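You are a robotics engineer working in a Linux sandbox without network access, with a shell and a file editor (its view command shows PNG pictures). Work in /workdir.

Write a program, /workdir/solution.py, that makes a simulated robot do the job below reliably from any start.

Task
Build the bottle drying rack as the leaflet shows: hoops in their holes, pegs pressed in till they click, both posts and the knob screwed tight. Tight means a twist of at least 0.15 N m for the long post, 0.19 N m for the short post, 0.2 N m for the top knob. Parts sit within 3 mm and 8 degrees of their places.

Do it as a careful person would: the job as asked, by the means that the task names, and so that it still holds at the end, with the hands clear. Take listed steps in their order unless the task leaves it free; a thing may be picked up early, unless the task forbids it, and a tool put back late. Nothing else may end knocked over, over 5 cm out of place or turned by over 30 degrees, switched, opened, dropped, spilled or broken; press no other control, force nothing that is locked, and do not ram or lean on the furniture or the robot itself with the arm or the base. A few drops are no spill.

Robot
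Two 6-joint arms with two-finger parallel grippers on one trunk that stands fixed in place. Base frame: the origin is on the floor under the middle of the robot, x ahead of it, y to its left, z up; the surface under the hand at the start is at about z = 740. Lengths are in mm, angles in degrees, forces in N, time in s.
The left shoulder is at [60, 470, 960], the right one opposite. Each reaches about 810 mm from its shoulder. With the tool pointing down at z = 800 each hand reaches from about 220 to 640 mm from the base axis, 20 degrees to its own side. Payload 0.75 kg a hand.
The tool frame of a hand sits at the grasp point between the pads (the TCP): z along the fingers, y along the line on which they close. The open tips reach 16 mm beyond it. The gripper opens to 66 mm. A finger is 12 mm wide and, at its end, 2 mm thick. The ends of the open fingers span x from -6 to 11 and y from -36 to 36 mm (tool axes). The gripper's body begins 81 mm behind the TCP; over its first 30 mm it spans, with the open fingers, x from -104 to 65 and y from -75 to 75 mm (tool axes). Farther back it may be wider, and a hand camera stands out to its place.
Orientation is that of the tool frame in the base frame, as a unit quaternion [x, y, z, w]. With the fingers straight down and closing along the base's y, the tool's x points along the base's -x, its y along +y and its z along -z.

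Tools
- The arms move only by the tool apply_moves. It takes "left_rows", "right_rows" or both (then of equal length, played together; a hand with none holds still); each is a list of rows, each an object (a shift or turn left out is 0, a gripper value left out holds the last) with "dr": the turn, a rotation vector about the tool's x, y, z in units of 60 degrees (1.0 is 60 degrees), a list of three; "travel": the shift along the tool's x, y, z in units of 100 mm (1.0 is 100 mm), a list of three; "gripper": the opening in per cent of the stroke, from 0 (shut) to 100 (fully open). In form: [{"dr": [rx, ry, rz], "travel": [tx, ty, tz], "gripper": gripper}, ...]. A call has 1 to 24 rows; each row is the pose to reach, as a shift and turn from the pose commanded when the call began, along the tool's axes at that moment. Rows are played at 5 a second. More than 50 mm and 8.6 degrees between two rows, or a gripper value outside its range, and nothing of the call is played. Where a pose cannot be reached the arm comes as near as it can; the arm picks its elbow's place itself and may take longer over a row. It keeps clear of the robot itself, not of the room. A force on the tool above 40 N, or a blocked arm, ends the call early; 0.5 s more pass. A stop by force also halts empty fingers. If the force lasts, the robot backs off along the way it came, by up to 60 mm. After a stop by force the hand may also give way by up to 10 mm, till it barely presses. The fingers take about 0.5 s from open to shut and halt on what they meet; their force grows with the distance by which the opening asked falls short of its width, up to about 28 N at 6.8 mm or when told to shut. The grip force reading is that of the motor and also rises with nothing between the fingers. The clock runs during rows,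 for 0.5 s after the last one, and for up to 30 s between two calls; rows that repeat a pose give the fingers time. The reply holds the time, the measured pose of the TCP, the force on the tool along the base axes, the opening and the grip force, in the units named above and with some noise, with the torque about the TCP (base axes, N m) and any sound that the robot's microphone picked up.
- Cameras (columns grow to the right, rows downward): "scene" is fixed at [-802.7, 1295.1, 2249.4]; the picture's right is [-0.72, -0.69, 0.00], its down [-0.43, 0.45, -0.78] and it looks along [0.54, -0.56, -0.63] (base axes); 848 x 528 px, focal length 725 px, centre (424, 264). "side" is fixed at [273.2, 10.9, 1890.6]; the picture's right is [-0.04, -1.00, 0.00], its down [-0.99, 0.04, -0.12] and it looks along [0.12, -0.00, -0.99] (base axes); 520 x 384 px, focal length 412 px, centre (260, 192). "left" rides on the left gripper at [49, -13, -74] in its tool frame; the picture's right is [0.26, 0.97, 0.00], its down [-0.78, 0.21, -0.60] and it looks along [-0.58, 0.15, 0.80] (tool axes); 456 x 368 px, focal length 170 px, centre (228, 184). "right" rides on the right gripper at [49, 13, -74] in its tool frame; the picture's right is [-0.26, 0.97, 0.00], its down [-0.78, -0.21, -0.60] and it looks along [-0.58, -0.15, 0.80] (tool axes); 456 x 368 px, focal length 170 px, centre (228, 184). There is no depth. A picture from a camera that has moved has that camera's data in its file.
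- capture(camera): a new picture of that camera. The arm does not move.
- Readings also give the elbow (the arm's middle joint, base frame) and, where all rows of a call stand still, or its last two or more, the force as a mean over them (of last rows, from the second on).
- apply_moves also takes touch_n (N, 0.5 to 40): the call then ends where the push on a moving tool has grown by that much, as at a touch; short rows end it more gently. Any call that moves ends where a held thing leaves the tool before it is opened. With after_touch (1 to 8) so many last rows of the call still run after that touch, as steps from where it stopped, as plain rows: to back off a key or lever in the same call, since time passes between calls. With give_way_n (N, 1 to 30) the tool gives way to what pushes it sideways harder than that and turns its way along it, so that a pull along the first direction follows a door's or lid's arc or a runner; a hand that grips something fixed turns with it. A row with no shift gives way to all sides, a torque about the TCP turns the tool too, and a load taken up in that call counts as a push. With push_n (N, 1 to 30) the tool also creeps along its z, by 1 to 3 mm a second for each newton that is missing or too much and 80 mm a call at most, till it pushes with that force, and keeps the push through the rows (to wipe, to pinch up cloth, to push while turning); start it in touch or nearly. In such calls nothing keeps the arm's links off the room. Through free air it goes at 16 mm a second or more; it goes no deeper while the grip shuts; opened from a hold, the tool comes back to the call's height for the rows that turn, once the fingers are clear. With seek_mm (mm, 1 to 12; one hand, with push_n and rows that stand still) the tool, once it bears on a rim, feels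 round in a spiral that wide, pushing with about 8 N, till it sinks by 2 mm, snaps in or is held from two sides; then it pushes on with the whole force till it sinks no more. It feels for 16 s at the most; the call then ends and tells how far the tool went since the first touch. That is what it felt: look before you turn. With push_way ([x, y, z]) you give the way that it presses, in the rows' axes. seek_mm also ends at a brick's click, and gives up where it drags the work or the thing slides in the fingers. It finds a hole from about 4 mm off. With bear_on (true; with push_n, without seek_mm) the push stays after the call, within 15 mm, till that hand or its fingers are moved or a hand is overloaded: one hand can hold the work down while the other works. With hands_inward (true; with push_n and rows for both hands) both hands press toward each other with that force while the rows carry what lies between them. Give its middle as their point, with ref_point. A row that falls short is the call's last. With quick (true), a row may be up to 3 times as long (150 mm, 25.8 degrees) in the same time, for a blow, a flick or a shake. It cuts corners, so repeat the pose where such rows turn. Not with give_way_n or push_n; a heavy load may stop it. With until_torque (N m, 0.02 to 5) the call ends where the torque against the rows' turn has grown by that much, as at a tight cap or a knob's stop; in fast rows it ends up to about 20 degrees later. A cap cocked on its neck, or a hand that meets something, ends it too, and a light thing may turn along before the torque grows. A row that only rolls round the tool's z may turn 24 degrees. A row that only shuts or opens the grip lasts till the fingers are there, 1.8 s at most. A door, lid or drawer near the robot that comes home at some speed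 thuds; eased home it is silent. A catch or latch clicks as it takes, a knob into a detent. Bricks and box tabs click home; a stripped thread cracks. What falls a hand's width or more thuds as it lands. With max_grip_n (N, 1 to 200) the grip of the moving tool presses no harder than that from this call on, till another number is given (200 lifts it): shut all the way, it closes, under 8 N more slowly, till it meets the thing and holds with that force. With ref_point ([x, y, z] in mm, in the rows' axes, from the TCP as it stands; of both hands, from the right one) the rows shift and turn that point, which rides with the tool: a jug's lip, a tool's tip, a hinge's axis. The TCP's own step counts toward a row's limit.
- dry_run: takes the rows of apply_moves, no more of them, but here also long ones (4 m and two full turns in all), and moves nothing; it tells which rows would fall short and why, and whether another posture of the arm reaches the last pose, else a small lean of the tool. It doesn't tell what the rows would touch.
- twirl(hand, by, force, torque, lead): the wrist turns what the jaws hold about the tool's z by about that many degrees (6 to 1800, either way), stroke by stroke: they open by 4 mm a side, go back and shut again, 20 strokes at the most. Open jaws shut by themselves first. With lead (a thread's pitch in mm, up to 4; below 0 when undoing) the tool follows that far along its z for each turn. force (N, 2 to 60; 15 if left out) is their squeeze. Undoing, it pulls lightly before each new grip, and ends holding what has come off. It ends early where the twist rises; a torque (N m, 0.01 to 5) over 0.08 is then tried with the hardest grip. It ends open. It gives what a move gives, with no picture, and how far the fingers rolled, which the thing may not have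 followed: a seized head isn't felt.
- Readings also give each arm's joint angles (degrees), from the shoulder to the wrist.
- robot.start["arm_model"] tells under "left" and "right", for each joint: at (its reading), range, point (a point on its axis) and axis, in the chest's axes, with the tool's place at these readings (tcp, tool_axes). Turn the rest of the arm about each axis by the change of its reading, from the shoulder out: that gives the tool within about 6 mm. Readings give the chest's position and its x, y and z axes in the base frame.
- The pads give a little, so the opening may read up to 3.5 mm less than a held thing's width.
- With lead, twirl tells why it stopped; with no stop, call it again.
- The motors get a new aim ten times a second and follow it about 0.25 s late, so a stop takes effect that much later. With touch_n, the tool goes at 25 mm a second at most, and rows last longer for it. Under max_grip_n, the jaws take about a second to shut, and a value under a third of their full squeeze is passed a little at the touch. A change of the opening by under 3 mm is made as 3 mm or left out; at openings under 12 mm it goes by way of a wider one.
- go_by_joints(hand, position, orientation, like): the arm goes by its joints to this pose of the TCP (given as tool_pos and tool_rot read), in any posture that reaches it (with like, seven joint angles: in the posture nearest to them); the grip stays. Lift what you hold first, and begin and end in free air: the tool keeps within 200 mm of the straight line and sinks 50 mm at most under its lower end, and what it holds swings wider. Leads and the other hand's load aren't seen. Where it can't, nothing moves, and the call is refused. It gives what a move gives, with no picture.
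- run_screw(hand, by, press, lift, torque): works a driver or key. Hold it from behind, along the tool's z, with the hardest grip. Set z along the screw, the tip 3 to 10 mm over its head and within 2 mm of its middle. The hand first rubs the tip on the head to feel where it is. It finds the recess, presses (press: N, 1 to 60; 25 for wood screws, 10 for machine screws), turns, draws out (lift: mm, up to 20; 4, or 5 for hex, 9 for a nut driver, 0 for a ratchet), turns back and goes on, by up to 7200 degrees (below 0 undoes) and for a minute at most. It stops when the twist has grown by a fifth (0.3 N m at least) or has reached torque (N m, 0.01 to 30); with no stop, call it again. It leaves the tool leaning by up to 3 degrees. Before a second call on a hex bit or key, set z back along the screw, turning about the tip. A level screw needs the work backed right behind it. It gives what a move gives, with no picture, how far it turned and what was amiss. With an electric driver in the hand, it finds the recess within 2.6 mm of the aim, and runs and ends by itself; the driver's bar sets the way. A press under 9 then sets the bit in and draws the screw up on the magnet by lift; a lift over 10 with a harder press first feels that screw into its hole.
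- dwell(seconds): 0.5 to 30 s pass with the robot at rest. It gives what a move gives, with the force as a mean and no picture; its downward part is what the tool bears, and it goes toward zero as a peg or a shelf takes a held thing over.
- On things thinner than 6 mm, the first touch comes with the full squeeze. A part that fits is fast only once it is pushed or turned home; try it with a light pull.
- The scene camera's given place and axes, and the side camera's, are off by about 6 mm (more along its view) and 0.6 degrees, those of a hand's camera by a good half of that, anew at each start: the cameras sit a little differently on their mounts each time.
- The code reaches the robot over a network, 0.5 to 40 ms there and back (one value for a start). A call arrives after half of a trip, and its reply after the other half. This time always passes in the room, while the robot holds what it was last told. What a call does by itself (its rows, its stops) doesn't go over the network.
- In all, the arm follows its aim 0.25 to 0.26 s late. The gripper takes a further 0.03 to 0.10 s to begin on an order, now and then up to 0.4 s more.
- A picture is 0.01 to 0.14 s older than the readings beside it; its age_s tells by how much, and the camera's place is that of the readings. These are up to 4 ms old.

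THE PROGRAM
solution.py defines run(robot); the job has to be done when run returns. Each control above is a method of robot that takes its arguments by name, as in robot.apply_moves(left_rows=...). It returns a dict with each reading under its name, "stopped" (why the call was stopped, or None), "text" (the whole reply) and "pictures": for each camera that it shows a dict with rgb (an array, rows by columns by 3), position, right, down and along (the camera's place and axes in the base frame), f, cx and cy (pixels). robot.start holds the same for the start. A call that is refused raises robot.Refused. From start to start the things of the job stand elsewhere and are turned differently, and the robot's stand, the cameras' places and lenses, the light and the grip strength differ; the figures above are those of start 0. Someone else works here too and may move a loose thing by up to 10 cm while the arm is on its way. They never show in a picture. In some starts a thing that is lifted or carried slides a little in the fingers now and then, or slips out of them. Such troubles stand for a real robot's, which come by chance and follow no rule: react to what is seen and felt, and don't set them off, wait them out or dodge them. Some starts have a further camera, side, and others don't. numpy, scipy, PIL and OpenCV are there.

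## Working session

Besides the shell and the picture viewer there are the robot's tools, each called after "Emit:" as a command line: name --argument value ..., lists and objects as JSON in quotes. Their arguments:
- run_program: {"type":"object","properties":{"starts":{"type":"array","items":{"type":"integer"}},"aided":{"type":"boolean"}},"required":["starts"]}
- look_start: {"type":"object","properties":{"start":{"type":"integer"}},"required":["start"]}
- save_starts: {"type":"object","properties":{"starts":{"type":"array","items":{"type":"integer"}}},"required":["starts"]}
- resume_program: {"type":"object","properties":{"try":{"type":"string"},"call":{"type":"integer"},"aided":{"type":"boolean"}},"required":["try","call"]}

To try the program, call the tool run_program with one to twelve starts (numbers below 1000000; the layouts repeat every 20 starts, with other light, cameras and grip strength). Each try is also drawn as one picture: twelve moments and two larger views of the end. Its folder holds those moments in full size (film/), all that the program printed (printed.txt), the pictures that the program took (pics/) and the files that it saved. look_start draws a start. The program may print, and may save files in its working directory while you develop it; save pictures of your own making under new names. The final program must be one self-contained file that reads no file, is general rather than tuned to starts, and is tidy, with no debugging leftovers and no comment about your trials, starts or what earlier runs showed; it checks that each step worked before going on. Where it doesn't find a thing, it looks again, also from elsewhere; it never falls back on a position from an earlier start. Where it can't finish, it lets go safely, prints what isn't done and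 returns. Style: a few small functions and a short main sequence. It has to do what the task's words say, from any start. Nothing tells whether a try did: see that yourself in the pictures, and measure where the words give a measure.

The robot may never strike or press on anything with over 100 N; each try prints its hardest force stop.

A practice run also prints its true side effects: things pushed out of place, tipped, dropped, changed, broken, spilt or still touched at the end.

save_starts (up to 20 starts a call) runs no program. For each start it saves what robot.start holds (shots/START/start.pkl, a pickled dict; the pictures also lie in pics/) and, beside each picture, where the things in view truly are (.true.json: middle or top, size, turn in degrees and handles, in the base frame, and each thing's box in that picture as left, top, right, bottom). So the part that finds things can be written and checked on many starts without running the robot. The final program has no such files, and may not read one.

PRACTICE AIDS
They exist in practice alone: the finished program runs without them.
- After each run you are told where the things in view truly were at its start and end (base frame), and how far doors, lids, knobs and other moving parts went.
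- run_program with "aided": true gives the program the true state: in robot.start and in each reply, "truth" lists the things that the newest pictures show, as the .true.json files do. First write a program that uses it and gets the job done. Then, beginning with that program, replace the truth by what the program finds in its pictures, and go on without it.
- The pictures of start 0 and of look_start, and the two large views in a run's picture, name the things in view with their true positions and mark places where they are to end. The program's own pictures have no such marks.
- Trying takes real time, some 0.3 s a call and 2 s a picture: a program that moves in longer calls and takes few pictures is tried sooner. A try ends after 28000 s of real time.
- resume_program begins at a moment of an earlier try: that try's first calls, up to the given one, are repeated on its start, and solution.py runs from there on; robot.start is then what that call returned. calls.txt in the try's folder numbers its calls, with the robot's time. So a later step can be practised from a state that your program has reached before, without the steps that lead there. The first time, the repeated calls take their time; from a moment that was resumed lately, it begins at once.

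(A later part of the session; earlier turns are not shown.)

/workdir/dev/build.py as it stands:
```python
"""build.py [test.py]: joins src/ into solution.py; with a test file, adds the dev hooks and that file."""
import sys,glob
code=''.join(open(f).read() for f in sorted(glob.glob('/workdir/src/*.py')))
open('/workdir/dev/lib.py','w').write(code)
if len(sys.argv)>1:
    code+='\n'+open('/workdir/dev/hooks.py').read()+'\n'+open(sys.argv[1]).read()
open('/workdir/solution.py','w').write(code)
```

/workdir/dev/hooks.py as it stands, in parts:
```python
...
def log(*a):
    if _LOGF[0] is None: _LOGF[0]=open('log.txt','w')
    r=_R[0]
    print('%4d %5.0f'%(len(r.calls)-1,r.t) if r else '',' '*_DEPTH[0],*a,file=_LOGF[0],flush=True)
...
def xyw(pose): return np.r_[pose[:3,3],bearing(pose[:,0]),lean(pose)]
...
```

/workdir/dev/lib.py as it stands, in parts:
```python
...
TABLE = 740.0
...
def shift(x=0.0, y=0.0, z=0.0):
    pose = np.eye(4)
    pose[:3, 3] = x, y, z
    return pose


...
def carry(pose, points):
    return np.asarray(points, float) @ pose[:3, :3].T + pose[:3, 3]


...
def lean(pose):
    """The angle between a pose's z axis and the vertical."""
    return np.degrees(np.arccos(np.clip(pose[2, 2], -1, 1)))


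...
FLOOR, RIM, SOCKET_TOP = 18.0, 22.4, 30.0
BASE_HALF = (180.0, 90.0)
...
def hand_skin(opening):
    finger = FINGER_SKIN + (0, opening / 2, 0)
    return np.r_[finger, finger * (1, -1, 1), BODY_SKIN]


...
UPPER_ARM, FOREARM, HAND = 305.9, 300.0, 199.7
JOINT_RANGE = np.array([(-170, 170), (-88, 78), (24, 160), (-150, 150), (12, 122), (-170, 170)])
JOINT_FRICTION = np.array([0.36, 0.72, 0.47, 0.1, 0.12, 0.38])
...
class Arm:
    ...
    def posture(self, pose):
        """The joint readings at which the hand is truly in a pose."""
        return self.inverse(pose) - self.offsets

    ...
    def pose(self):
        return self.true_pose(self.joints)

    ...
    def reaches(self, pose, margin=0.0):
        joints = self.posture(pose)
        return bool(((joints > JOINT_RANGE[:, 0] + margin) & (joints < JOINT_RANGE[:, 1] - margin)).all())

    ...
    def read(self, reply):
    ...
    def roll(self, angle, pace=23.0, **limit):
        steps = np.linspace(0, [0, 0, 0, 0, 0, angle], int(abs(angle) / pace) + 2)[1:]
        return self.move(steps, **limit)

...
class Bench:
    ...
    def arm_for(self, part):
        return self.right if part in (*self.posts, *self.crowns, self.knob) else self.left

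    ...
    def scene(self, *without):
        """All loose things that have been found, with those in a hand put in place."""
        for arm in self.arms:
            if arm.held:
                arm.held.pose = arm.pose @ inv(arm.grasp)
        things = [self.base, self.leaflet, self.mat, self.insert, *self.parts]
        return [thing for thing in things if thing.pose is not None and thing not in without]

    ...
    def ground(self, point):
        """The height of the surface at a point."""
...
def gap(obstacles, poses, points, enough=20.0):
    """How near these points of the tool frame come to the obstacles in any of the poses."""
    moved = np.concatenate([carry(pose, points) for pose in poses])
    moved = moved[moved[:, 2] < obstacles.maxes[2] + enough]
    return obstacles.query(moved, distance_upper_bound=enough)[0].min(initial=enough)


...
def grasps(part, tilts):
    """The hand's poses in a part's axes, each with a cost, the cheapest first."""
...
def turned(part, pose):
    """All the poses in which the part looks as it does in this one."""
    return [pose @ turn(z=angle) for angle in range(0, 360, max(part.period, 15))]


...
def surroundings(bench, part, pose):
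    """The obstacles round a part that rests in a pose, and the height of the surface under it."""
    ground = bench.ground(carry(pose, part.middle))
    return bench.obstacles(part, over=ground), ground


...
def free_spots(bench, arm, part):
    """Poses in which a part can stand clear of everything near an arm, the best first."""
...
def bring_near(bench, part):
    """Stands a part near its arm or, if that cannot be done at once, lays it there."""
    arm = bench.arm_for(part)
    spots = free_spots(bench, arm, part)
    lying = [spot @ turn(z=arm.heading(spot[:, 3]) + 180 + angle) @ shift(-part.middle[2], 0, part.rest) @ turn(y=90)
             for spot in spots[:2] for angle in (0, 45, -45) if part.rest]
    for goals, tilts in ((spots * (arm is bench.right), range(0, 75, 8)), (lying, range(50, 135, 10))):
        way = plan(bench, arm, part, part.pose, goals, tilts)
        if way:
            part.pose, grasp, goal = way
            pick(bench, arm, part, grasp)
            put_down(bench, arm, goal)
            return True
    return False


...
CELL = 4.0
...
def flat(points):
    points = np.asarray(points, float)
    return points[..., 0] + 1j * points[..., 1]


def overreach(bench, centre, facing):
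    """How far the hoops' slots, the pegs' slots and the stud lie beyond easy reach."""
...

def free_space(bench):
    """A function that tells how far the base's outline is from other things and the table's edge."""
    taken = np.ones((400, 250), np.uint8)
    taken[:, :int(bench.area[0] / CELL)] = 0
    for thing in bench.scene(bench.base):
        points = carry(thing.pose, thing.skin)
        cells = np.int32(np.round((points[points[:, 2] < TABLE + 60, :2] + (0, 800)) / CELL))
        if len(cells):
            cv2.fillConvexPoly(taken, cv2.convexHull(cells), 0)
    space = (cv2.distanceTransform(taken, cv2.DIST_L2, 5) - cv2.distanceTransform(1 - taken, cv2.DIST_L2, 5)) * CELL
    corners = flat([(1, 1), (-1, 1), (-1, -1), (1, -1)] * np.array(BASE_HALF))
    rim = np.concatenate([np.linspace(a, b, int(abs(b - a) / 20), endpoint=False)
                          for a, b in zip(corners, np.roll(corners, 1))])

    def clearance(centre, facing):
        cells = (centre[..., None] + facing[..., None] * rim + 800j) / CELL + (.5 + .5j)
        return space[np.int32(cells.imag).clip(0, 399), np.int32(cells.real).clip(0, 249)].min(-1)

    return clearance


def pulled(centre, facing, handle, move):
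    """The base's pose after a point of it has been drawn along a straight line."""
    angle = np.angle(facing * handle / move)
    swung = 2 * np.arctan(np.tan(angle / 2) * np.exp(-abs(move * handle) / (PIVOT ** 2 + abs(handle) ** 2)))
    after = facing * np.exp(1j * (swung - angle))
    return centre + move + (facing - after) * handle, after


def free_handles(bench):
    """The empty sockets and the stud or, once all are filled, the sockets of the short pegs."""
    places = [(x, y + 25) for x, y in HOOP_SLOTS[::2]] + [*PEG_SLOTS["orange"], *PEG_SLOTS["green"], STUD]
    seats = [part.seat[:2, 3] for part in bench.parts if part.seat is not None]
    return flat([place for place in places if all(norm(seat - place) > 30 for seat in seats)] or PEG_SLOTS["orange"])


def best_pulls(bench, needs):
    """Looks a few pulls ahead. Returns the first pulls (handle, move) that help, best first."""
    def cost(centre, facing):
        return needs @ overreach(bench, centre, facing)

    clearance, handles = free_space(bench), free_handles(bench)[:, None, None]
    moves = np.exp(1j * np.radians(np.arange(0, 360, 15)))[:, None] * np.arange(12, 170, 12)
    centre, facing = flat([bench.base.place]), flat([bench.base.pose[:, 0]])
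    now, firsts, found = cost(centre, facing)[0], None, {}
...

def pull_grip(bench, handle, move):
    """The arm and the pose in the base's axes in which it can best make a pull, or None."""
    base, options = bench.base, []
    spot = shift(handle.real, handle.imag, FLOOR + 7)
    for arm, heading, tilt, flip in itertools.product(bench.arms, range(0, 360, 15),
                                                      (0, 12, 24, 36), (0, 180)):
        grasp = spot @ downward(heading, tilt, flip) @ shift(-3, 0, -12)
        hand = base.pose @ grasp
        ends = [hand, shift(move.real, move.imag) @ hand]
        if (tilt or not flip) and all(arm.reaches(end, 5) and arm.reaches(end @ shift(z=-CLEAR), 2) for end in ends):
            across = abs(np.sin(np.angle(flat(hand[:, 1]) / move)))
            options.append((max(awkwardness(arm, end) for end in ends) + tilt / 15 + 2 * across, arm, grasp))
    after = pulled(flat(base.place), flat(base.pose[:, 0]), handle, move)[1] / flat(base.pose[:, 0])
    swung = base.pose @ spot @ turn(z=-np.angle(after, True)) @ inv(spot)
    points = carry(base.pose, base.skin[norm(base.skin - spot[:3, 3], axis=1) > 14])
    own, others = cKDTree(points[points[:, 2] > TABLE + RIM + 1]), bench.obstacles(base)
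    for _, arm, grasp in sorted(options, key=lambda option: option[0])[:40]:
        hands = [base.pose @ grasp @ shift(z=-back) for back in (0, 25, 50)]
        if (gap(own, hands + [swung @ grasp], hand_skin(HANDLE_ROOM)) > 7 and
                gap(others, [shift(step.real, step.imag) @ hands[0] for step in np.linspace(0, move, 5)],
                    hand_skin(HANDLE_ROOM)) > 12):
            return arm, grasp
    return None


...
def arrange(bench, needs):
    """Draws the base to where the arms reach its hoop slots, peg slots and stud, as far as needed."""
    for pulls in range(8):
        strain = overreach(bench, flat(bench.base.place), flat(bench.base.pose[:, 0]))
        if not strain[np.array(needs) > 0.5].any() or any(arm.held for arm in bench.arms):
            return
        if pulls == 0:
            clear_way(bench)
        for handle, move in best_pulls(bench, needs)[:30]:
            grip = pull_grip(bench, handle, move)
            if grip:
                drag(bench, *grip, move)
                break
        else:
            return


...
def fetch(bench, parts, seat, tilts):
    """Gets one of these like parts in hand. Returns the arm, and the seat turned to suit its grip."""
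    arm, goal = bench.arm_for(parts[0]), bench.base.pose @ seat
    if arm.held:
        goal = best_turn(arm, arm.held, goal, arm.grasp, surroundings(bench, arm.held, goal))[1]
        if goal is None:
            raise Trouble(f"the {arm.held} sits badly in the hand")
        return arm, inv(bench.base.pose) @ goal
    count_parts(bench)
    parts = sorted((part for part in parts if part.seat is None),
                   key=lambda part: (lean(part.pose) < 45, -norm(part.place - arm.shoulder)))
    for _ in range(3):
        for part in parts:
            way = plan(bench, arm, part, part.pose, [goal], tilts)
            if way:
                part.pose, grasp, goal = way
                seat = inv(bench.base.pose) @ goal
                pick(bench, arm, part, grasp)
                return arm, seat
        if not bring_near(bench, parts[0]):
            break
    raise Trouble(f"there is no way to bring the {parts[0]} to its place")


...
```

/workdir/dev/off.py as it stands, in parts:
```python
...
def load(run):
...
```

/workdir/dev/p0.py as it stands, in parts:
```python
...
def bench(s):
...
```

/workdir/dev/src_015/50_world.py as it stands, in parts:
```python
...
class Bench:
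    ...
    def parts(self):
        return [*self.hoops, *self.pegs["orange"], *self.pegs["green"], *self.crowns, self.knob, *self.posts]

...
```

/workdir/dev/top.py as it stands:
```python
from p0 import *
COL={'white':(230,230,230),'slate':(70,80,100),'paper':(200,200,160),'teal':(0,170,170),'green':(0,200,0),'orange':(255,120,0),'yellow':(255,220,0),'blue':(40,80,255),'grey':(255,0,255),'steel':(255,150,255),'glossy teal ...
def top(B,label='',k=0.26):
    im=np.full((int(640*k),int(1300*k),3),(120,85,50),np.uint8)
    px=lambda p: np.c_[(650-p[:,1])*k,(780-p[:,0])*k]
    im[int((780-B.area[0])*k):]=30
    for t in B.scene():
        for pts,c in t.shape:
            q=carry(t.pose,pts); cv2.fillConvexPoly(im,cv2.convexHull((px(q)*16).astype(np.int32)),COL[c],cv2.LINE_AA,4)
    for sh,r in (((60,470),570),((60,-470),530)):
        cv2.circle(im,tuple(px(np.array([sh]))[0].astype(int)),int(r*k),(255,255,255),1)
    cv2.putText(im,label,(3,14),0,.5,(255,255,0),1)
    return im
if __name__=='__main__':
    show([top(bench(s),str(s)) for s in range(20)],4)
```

View /workdir/view/a.png

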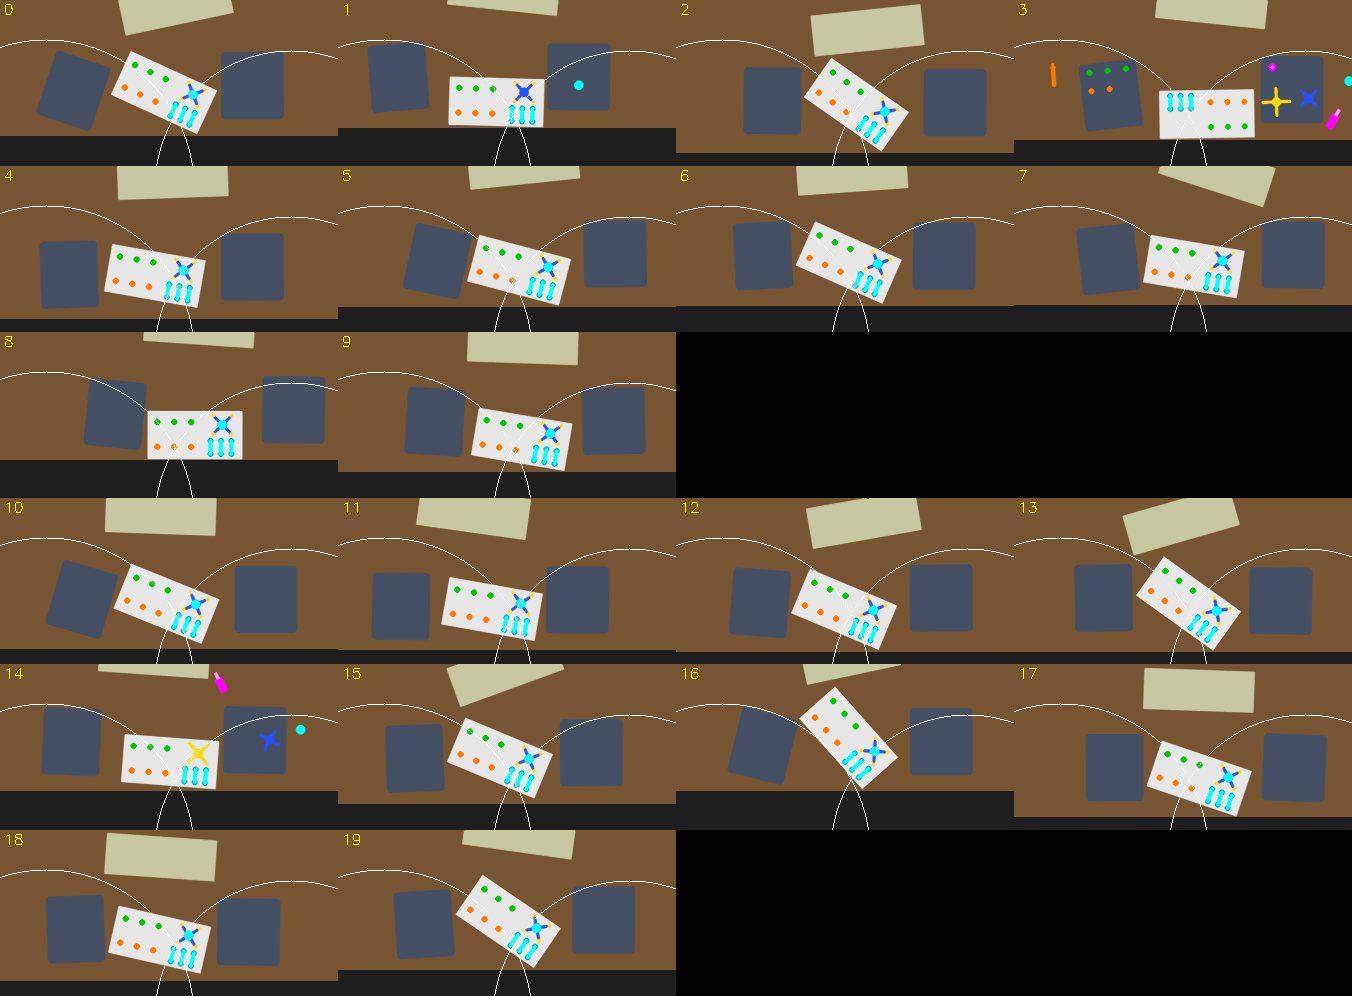

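```bash
cd /workdir && cat > dev/ed.py <<'E'
def sub(f,a,b,n=1):
    f='/workdir/'+f; s=open(f).read(); assert s.count(a)>=1,(f,a); open(f,'w').write(s.replace(a,b) if n==0 else s.replace(a,b,n))
def cut(f,a,b,new):
    f='/workdir/'+f; s=open(f).read(); i=s.index(a); j=s.index(b,i+1) if b else len(s); open(f,'w').write(s[:i]+new+s[j:])
G,SH,V,SE,A,CA,W,H,SU,B,ST,M=['src/%s.py'%n for n in '10_geometry 20_shapes 30_vision 35_search 40_arm 45_calibration 50_world 60_handling 62_survey 65_base 70_steps 80_main'.split()]
E
cd dev && python3 - <<'E'
from ed import *
cut(B,'def free_space(bench):','def pulled(','''def free_space(bench):
    """A function that tells how far the base's outline is from other things and the table's edge."""
    taken = np.ones((400, 250), np.uint8)
    taken[:, :int((bench.area[0] - 4) / CELL)] = 0
    for thing in bench.scene(bench.base):
        points = carry(thing.pose, thing.skin)
        cells = np.int32(np.round((points[points[:, 2] < TABLE + 60, :2] + (0, 800)) / CELL))
        if len(cells) and bench.ground(thing.place) < TABLE + FLOOR:
            cv2.fillConvexPoly(taken, cv2.convexHull(cells), 0)
    space = CELL * (cv2.distanceTransform(taken, cv2.DIST_L2, 5) - cv2.distanceTransform(1 - taken, cv2.DIST_L2, 5))
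    corners = flat([(1, 1), (-1, 1), (-1, -1), (1, -1)] * np.array(BASE_HALF)) / CELL
    rim = np.concatenate([np.linspace(a, b, int(abs(b - a) / 5), endpoint=False)
                          for a, b in zip(corners, np.roll(corners, 1))])
    table = np.array([np.min([np.roll(space, (-round(at.imag), -round(at.real)), (0, 1)) for at in rim * facing], 0)
                      for facing in np.exp(1j * np.radians(np.arange(0, 180, 2)))])

    def clearance(centre, facing):
        cells = (centre + 800j) / CELL + (.5 + .5j)
        return table[np.int32(np.round(np.angle(facing, True) / 2)) % 90,
                     np.int32(cells.imag).clip(0, 399), np.int32(cells.real).clip(0, 249)]

    return clearance


''')
cut(B,'def best_pulls(','def pull_grip(','''def next_pulls(bench, clearance, centre, facing):
    """All the pulls from these poses: (pose's index, handle, move, effort, centre, facing)."""
    handles = free_handles(bench)[:, None, None]
    moves = np.exp(1j * np.radians(np.arange(0, 360, 15)))[:, None] * np.arange(14, 170, 14)
    centre, facing = centre[:, None, None, None], facing[:, None, None, None]
    before, start = clearance(centre, facing), centre + facing * handles
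    reach = np.min([np.maximum(abs(start - flat(arm.shoulder)), abs(start + moves - flat(arm.shoulder)))
                    for arm in bench.arms], 0)
    centre, facing = pulled(centre, facing, handles, moves)
    room = np.minimum.accumulate(clearance(centre, facing), axis=-1)
    effort = 4 + abs(moves) / 100 + 0.4 * np.maximum(20 - room, 0) + np.maximum(reach - 620, 0) / 10
    chosen = node, handle, way, length = np.nonzero((room >= np.minimum(before - 1, 6)) & (reach < 660))
    return node, handles[handle, 0, 0], moves[way, length], effort[chosen], centre[chosen], facing[chosen]


def best_pulls(bench, needs):
    """Searches the chains of pulls. Returns the first pulls (handle, move) that help, best first."""
    clearance, cheapest = free_space(bench), np.full((40, 80, 36), np.inf)
    centre, facing, effort = flat([bench.base.place]), flat([bench.base.pose[:, 0]]), np.zeros(1)
    now, firsts, found = (needs @ overreach(bench, centre, facing))[0], None, {}
    while len(centre):
        node, handle, move, more, centre, facing = next_pulls(bench, clearance, centre, facing)
        firsts, effort = np.c_[handle, move] if firsts is None else firsts[node], effort[node] + more
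        costs = effort + needs @ overreach(bench, centre, facing)
        order = np.argsort(costs)
        for index in order[:1000]:
            if costs[index] < found.get(tuple(firsts[index]), now):
                found[tuple(firsts[index])] = costs[index]
        cells = np.ravel_multi_index(np.int32([centre.real // 24, centre.imag // 24, np.angle(facing, True) // 10]),
                                     cheapest.shape, mode="wrap")
        keep = order[np.unique(cells[order], return_index=True)[1]]
        keep = keep[effort[keep] + 4 < np.minimum(cheapest.flat[cells[keep]], min(found.values(), default=now))]
        cheapest.flat[cells[keep]] = effort[keep]
        centre, facing, effort, firsts = centre[keep], facing[keep], effort[keep], firsts[keep]
    return sorted(found, key=found.get)


''')
sub(B,'for pulls in range(8):','for pulls in range(16):')
sub(H,'for spot in spots[:2] for angle in (0, 45, -45) if part.rest]','for angle in (0, 45, -45, 90, -90, 135, -135) for spot in spots[:2] if part.rest]')
sub(H,'range(50, 135, 10)','range(50, 155, 10)')
sub(H,'''    arm = bench.arm_for(part)
    spots = free_spots(bench, arm, part)
''','''    arm = bench.arm_for(part)
    if arm is bench.left and lean(part.pose) < 45:
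        return False
    spots = free_spots(bench, arm, part)
''')
sub(ST,'''    for _ in range(3):
        for part in parts:''','''    for _ in range(4):
        for part in parts:''')
E
python3 build.py t0.py && (timeout 570 python3 p2.py 0 1 2 3 4 5 6 7 8 9 > /tmp/a 2>&1 & timeout 570 python3 p2.py 10 11 12 13 14 15 16 17 18 19 > /tmp/b 2>&1; wait; cat /tmp/a /tmp/b)
```

```text
 0 dl0 dr12 [0 0 0] h24f h8 h0 o0 o0 o0 g16/95 g16/95 g8/95 l0 y0 s48 >up s0 b0 t0 2s
 1 dl12 dr24 [ 0  0 54] h8 h8 h0 dl0 dl0 [47  0 17] o0 o0 o0 g8/95 g0/95 g0/95 l0 y0 s64 >up s0 b0 t0 10s
 2 s64 >up dr0 dl24 dr0 [0 1 0] h16 h8 h8 o0 o0 o0 g24/95 g16/95 g16/95 l0 y0 s0 b0 t0 5s
 3 t0 >up dl12 dr0 [  0 145   9] h16 h0 h0 dr0 dr0 dr12 dr0 dr12 dr0 dr12 dr0 dl24 dr0 dl0 [107   0   0] o8 o0 o0 g24/95 g8/95 g0/95 l0 y0 s64 >up s0 b0 t0 12s
 4 dr0 [0 0 0] h8 h0 h0 o0 o0 o0 g0/95 g0/95 g0/95 l0 y0 s100f >LY s64 >up s0 b0 t0 2s
 5 [  0 128   0] h0 h0 h0 t8 >up dr0 dr24 dr0 dl24 dl12 [73  0  0] o8 o0 o0 g24/95 g16/95 g8/95 l0 y0 s64 >up s0 b0 t0 4s
 6 dr0 dl0 dr0 [0 0 0] h16 h8 h8 o0 o0 o0 g24/95 g16/95 g16/95 l0 y0 s0 b0 t0 2s
 7 s48 >up dl24 dr12 [ 0 35  0] h16 h8 h8 dr0 dl12 [84  0  0] o8 o0 o0 g24/95 g8/95 g0/95 l0 y0 s0 b0 t0 4s
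 8 t0 >up dr24 dr0 dr24 dr0 [  0 152   0] h16 h16 h8 dr0 dr24 dr0 dr12 dr24 [159  32   0] o16 o0 o0 g32/95 g16/95 g8/95 l0 y0 s120f >LY s64 >up s0 b0 t0 11s
 9 dr0 dl12 dr0 [ 0 40  0] h16 h16 h8 dr0 dl12 [94  0  0] o8 o0 o0 g24/95 g8/95 g0/95 l0 y0 s48 >up s0 b0 t0 6s
10 s56 >up dr0 [0 0 0] h16 h8 h0 o0 o0 o0 g8/95 g8/95 g0/95 l0 y0 s0 b0 t0 1s
11 s56f >up dr0 [0 0 0] h8 h0 h0 o0 o0 o0 g0/95 g0/95 g0/95 l0 y0 s0 b0 t0 1s
12 s64 >up dr0 [1 0 0] h16 h0 h0 o0 o0 o0 g0/95 g0/95 g0/95 l0 y0 s0 b0 t0 3s
13 dr0 dl0 dr0 [0 0 0] h16 h8 h0 o0 o0 o0 g24/95 g16/95 g16/95 l0 y0 s48 >up s0 b0 t0 3s
14 dl0 dr24 [ 1  5 26] h24 h8 h8 dr12 dl0 [76  0  0] o0 o0 o0 g16/95 g0/95 g0/95 l0 y0 TROUBLE there is no way to bring the short post to its place 7s
15 dl0 dr12 [1 0 0] h16 h8 h0 o0 o0 o0 g8/95 g0/95 g0/95 l0 y0 s64 >up s0 b0 t0 3s
16 t40 >up dr0 dl12 dr0 [ 2 58  0] h16 h16f h8 dr0 dl12 [51  0  1] o0 o0 o0 g24/95 g16/95 g8/95 l0 y0 s0 b0 t0 12s
17 dr0 dl0 dr0 [ 0 13  0] h16 h8 h8 dr0 dl0 [116   0   0] o8 o0 o0 g24/95 g8/95 g0/95 l0 y0 s90f >LY s64 >up s0 b0 t0 5s
18 dr12 [0 0 0] h16 h0 h0 o0 o0 o0 g0/95 g0/95 g0/95 l0 y0 s48 >up s0 b0 t0 1s
19 dr0 dl0 dr0 [0 2 0] h16 h8 h8 o0 o0 o0 g24/95 g16/95 g16/95 l0 y0 s0 b0 t0 6s
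```

```bash
cd /workdir/dev && cat > q.py <<'E'
from top import *
B=bench(14); p=B.posts[1]; a=B.right; here=surroundings(B,p,p.pose)
print(xyw(B.leaflet.pose),xyw(B.mat.pose))
for c,g in grasps(p,range(50,155,10)):
    for v in turned(p,p.pose):
        h=v@g; pts=hand_skin(42); low=(pts@h[2,:3]).min()+h[2,3]-740
        if a.reaches(h,1) and low>1.5: print(round(c,1),round(180-lean(g)),a.posture(h),a.reaches(h@shift(z=-35),1),a.reaches(shift(z=35)@h,1),round(low),round(gap(here[0],[h@shift(z=-b) for b in (0,25,50)],pts,14)))
E
python3 q.py | head -30
```

```text
[742.  63. 740.  -4.   0.] [ 489.3 -328.4  739.5   -0.9    0.2]
11.4 130 [ 27.5  76.5  36.4 -24.2  27.2  12.1] True True 4 1
11.4 130 [23.2 76.4 35.5  6.7 27.5 -9.1] True True 9 1
12.4 130 [  27.5   76.5   36.4  -24.2   27.2 -167.9] True False 2 0
```

```bash
cd /workdir/dev && cat > q.py <<'E'
from top import *
S=pickle.load(open('cache/start14.pkl','rb')); print(S['arm_model']['right']['range'],S['arm_model']['right']['at'])
B=bench(14); p=B.posts[1]; a=B.right; print(a.offsets); print([(q.name,xyw(q.pose).round()) for q in B.parts[9:]])
B.posts[0].pose=None; B.crowns[0].pose=None; here=surroundings(B,p,p.pose)
for c,g in grasps(p,range(50,155,5)):
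    for v in turned(p,p.pose):
        h=v@g; pts=hand_skin(42); low=(pts@h[2,:3]).min()+h[2,3]-740
        if a.posture(h)[1]<84 and a.posture(h)[2]>20 and low>1.5: print(round(c,1),round(180-lean(g)),a.posture(h),a.reaches(h@shift(z=-35),1),a.reaches(shift(z=35)@h,1),round(low),round(gap(here[0],[h@shift(z=-b) for b in (0,25,50)],pts,14)))
E
python3 q.py | head -30
```

```text
[[-175.0, 175.0], [-104.0, 70.0], [0.0, 0.0], [2.0, 178.0], [-175.0, 175.0], [-105.0, 126.0], [-175.0, 175.0]] [62.68, 31.83, 0.0, 42.56, 0.06, 107.0, 62.21]
[-1.2 -0.2  0.6 -0.2  0.6 -0.4]
[('yellow crown', array([ 465., -265.,  745.,   85.,    0.])), ('blue crown', array([ 489., -386.,  744.,   16.,    0.])), ('top knob', array([ 529., -504.,  740.,    2.,    0.])), ('long post', array([ 576., -255.,  745.,   -2.,    0.])), ('short post', array([ 676., -213.,  753.,   23.,   90.]))]
9.8 125 [23.4 83.1 20.8  4.2 40.4 -6.5] True False 3 14
9.8 130 [23.3 78.8 31.9  6.4 28.7 -8.7] True True 3 11
9.8 130 [ 23.3  80.3  29.4   6.2  29.6 171.6] False False 3 3
9.8 135 [ 23.1  76.4  39.3  10.6  18.7 -12.9] True True 3 3
10.4 125 [23.4 82.  22.6  4.3 39.7 -6.6] True False 6 14
10.4 130 [23.2 77.9 33.3  6.5 28.2 -8.8] True True 5 14
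10.4 135 [ 23.1  75.6  40.6  10.9  18.3 -13.2] True True 5 4
10.8 125 [  27.7   82.9   22.3  -18.7   39.4 -173.9] False False 2 3
10.8 125 [ 23.4  83.1  20.8   4.2  40.4 173.5] False False 7 14
10.8 130 [ 23.3  78.8  31.9   6.4  28.7 171.3] False False 7 7
10.8 135 [ 23.1  76.4  39.3  10.6  18.7 167.1] True True 3 2
11.0 125 [ 27.8  80.8  25.6 -19.3  38.3   6.9] True True 3 14
11.0 125 [23.3 80.9 24.3  4.4 39.1 -6.6] True False 8 14
11.0 130 [ 27.5  77.1  35.6 -23.9  27.5  11.8] True True 2 5
11.0 130 [23.2 77.  34.6  6.6 27.7 -9. ] True True 8 14
11.0 130 [ 19.   79.3  30.9  31.8  33.8 -23.9] True True 2 14
11.0 135 [ 27.1  75.   42.6 -32.2  18.2  20. ] True True 2 1
11.0 135 [ 23.1  74.8  41.8  11.1  17.9 -13.5] True True 7 6
11.4 125 [ 27.8  80.2  26.7 -19.5  38.    7.1] True True 4 14
11.4 125 [23.3 80.2 25.3  4.4 38.7 -6.7] True True 10 14
11.4 125 [  27.7   81.8   24.   -19.    38.8 -173.5] False False 4 3
11.4 125 [ 23.4  82.   22.6   4.3  39.7 173.4] False False 9 14
11.4 130 [ 27.5  76.5  36.4 -24.2  27.2  12.1] True True 4 7
11.4 130 [23.2 76.4 35.5  6.7 27.5 -9.1] True True 9 14
11.4 130 [ 19.   78.7  31.9  32.1  33.5 -24.3] True True 4 14
11.4 130 [ 23.2  77.9  33.3   6.5  28.2 171.2] False False 9 9
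11.4 135 [ 27.2  74.5  43.4 -32.7  17.9  20.5] True True 3 3
```

```bash
cd /workdir/dev && python3 - <<'E'
from ed import *
sub(A,'(-88, 78)','(-88, 81)')
E
python3 build.py t0.py && python3 p2.py 14 && cat > st.py <<'E'
import sys,re,glob
for f in sorted(glob.glob(f'/workdir/runs/{sys.argv[1]}_*/log.txt'),key=lambda f:int(re.findall(r'start(\d+)',f)[0])):
    out=[]; n=0; name=''; fo=''; last=''; strokes=0
    for l in open(f):
        w=l.split()
        if len(w)<3: continue
        if w[2]=='pecks': name=w[3][0]+(w[4][0] if len(w)>4 and w[3] in('long','short','top') else ''); n=0; fo=''
        if w[2]=='check_grip' : pass
        if w[2]=='push' and len(w)>3 and w[3]!='->' and name and float(re.findall(r'[-\d.]+',l.split('foot')[1])[2] if 'foot' in l else 0)>(10.5 if name not in 'yb' else 23.5): n+=1
        if w[2]=='!!' and 'snap' in l: fo='?'
        elif w[2]=='!!' and 'torque' not in l and 'twist' not in l: out.append('{%s %s}'%(w[0],' '.join(w[3:])[:70]))
        elif w[2]=='press' and fo=='?': fo='@'+w[4]
        if w[2]=='attach': out.append(f'{name}{n if n!=1 else ""}{fo}'); name=''
        if w[2]=='tighten' and w[3]!='->': strokes=0
        if w[2]=='roll' and w[4]=='20': strokes+=1; tw=w[5][0]+w[w.index('T')+1]
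        if w[2]=='tighten' and w[3]=='->': out.append(f'({strokes}{tw})')
        if w[2]=='drag' and w[3]!='->': out.append('D')
        if w[2]=='put_down' and w[3]!='->': out.append('P')
        if w[2]=='TROUBLE': out.append('[%s %s]'%(w[0],' '.join(w[4:])[:60]))
        if w[2] in('END','Traceback'): out.append(w[2])
        if w[0].isdigit(): last=' '.join(w[:2])
    print(re.findall(r'start(\d+)',f)[0].rjust(3),' '.join(out).replace('D D','DD').replace('D D','DD'),'|',last)
E
```

```text
14 dl0 dr24 [ 1  5 26] h24 h8 h8 dr12 dl0 [76  0  0] o0 o0 o0 g16/95 g0/95 g0/95 l0 y0 s130 >LY s48 >up s0 b0 t0 6s
```

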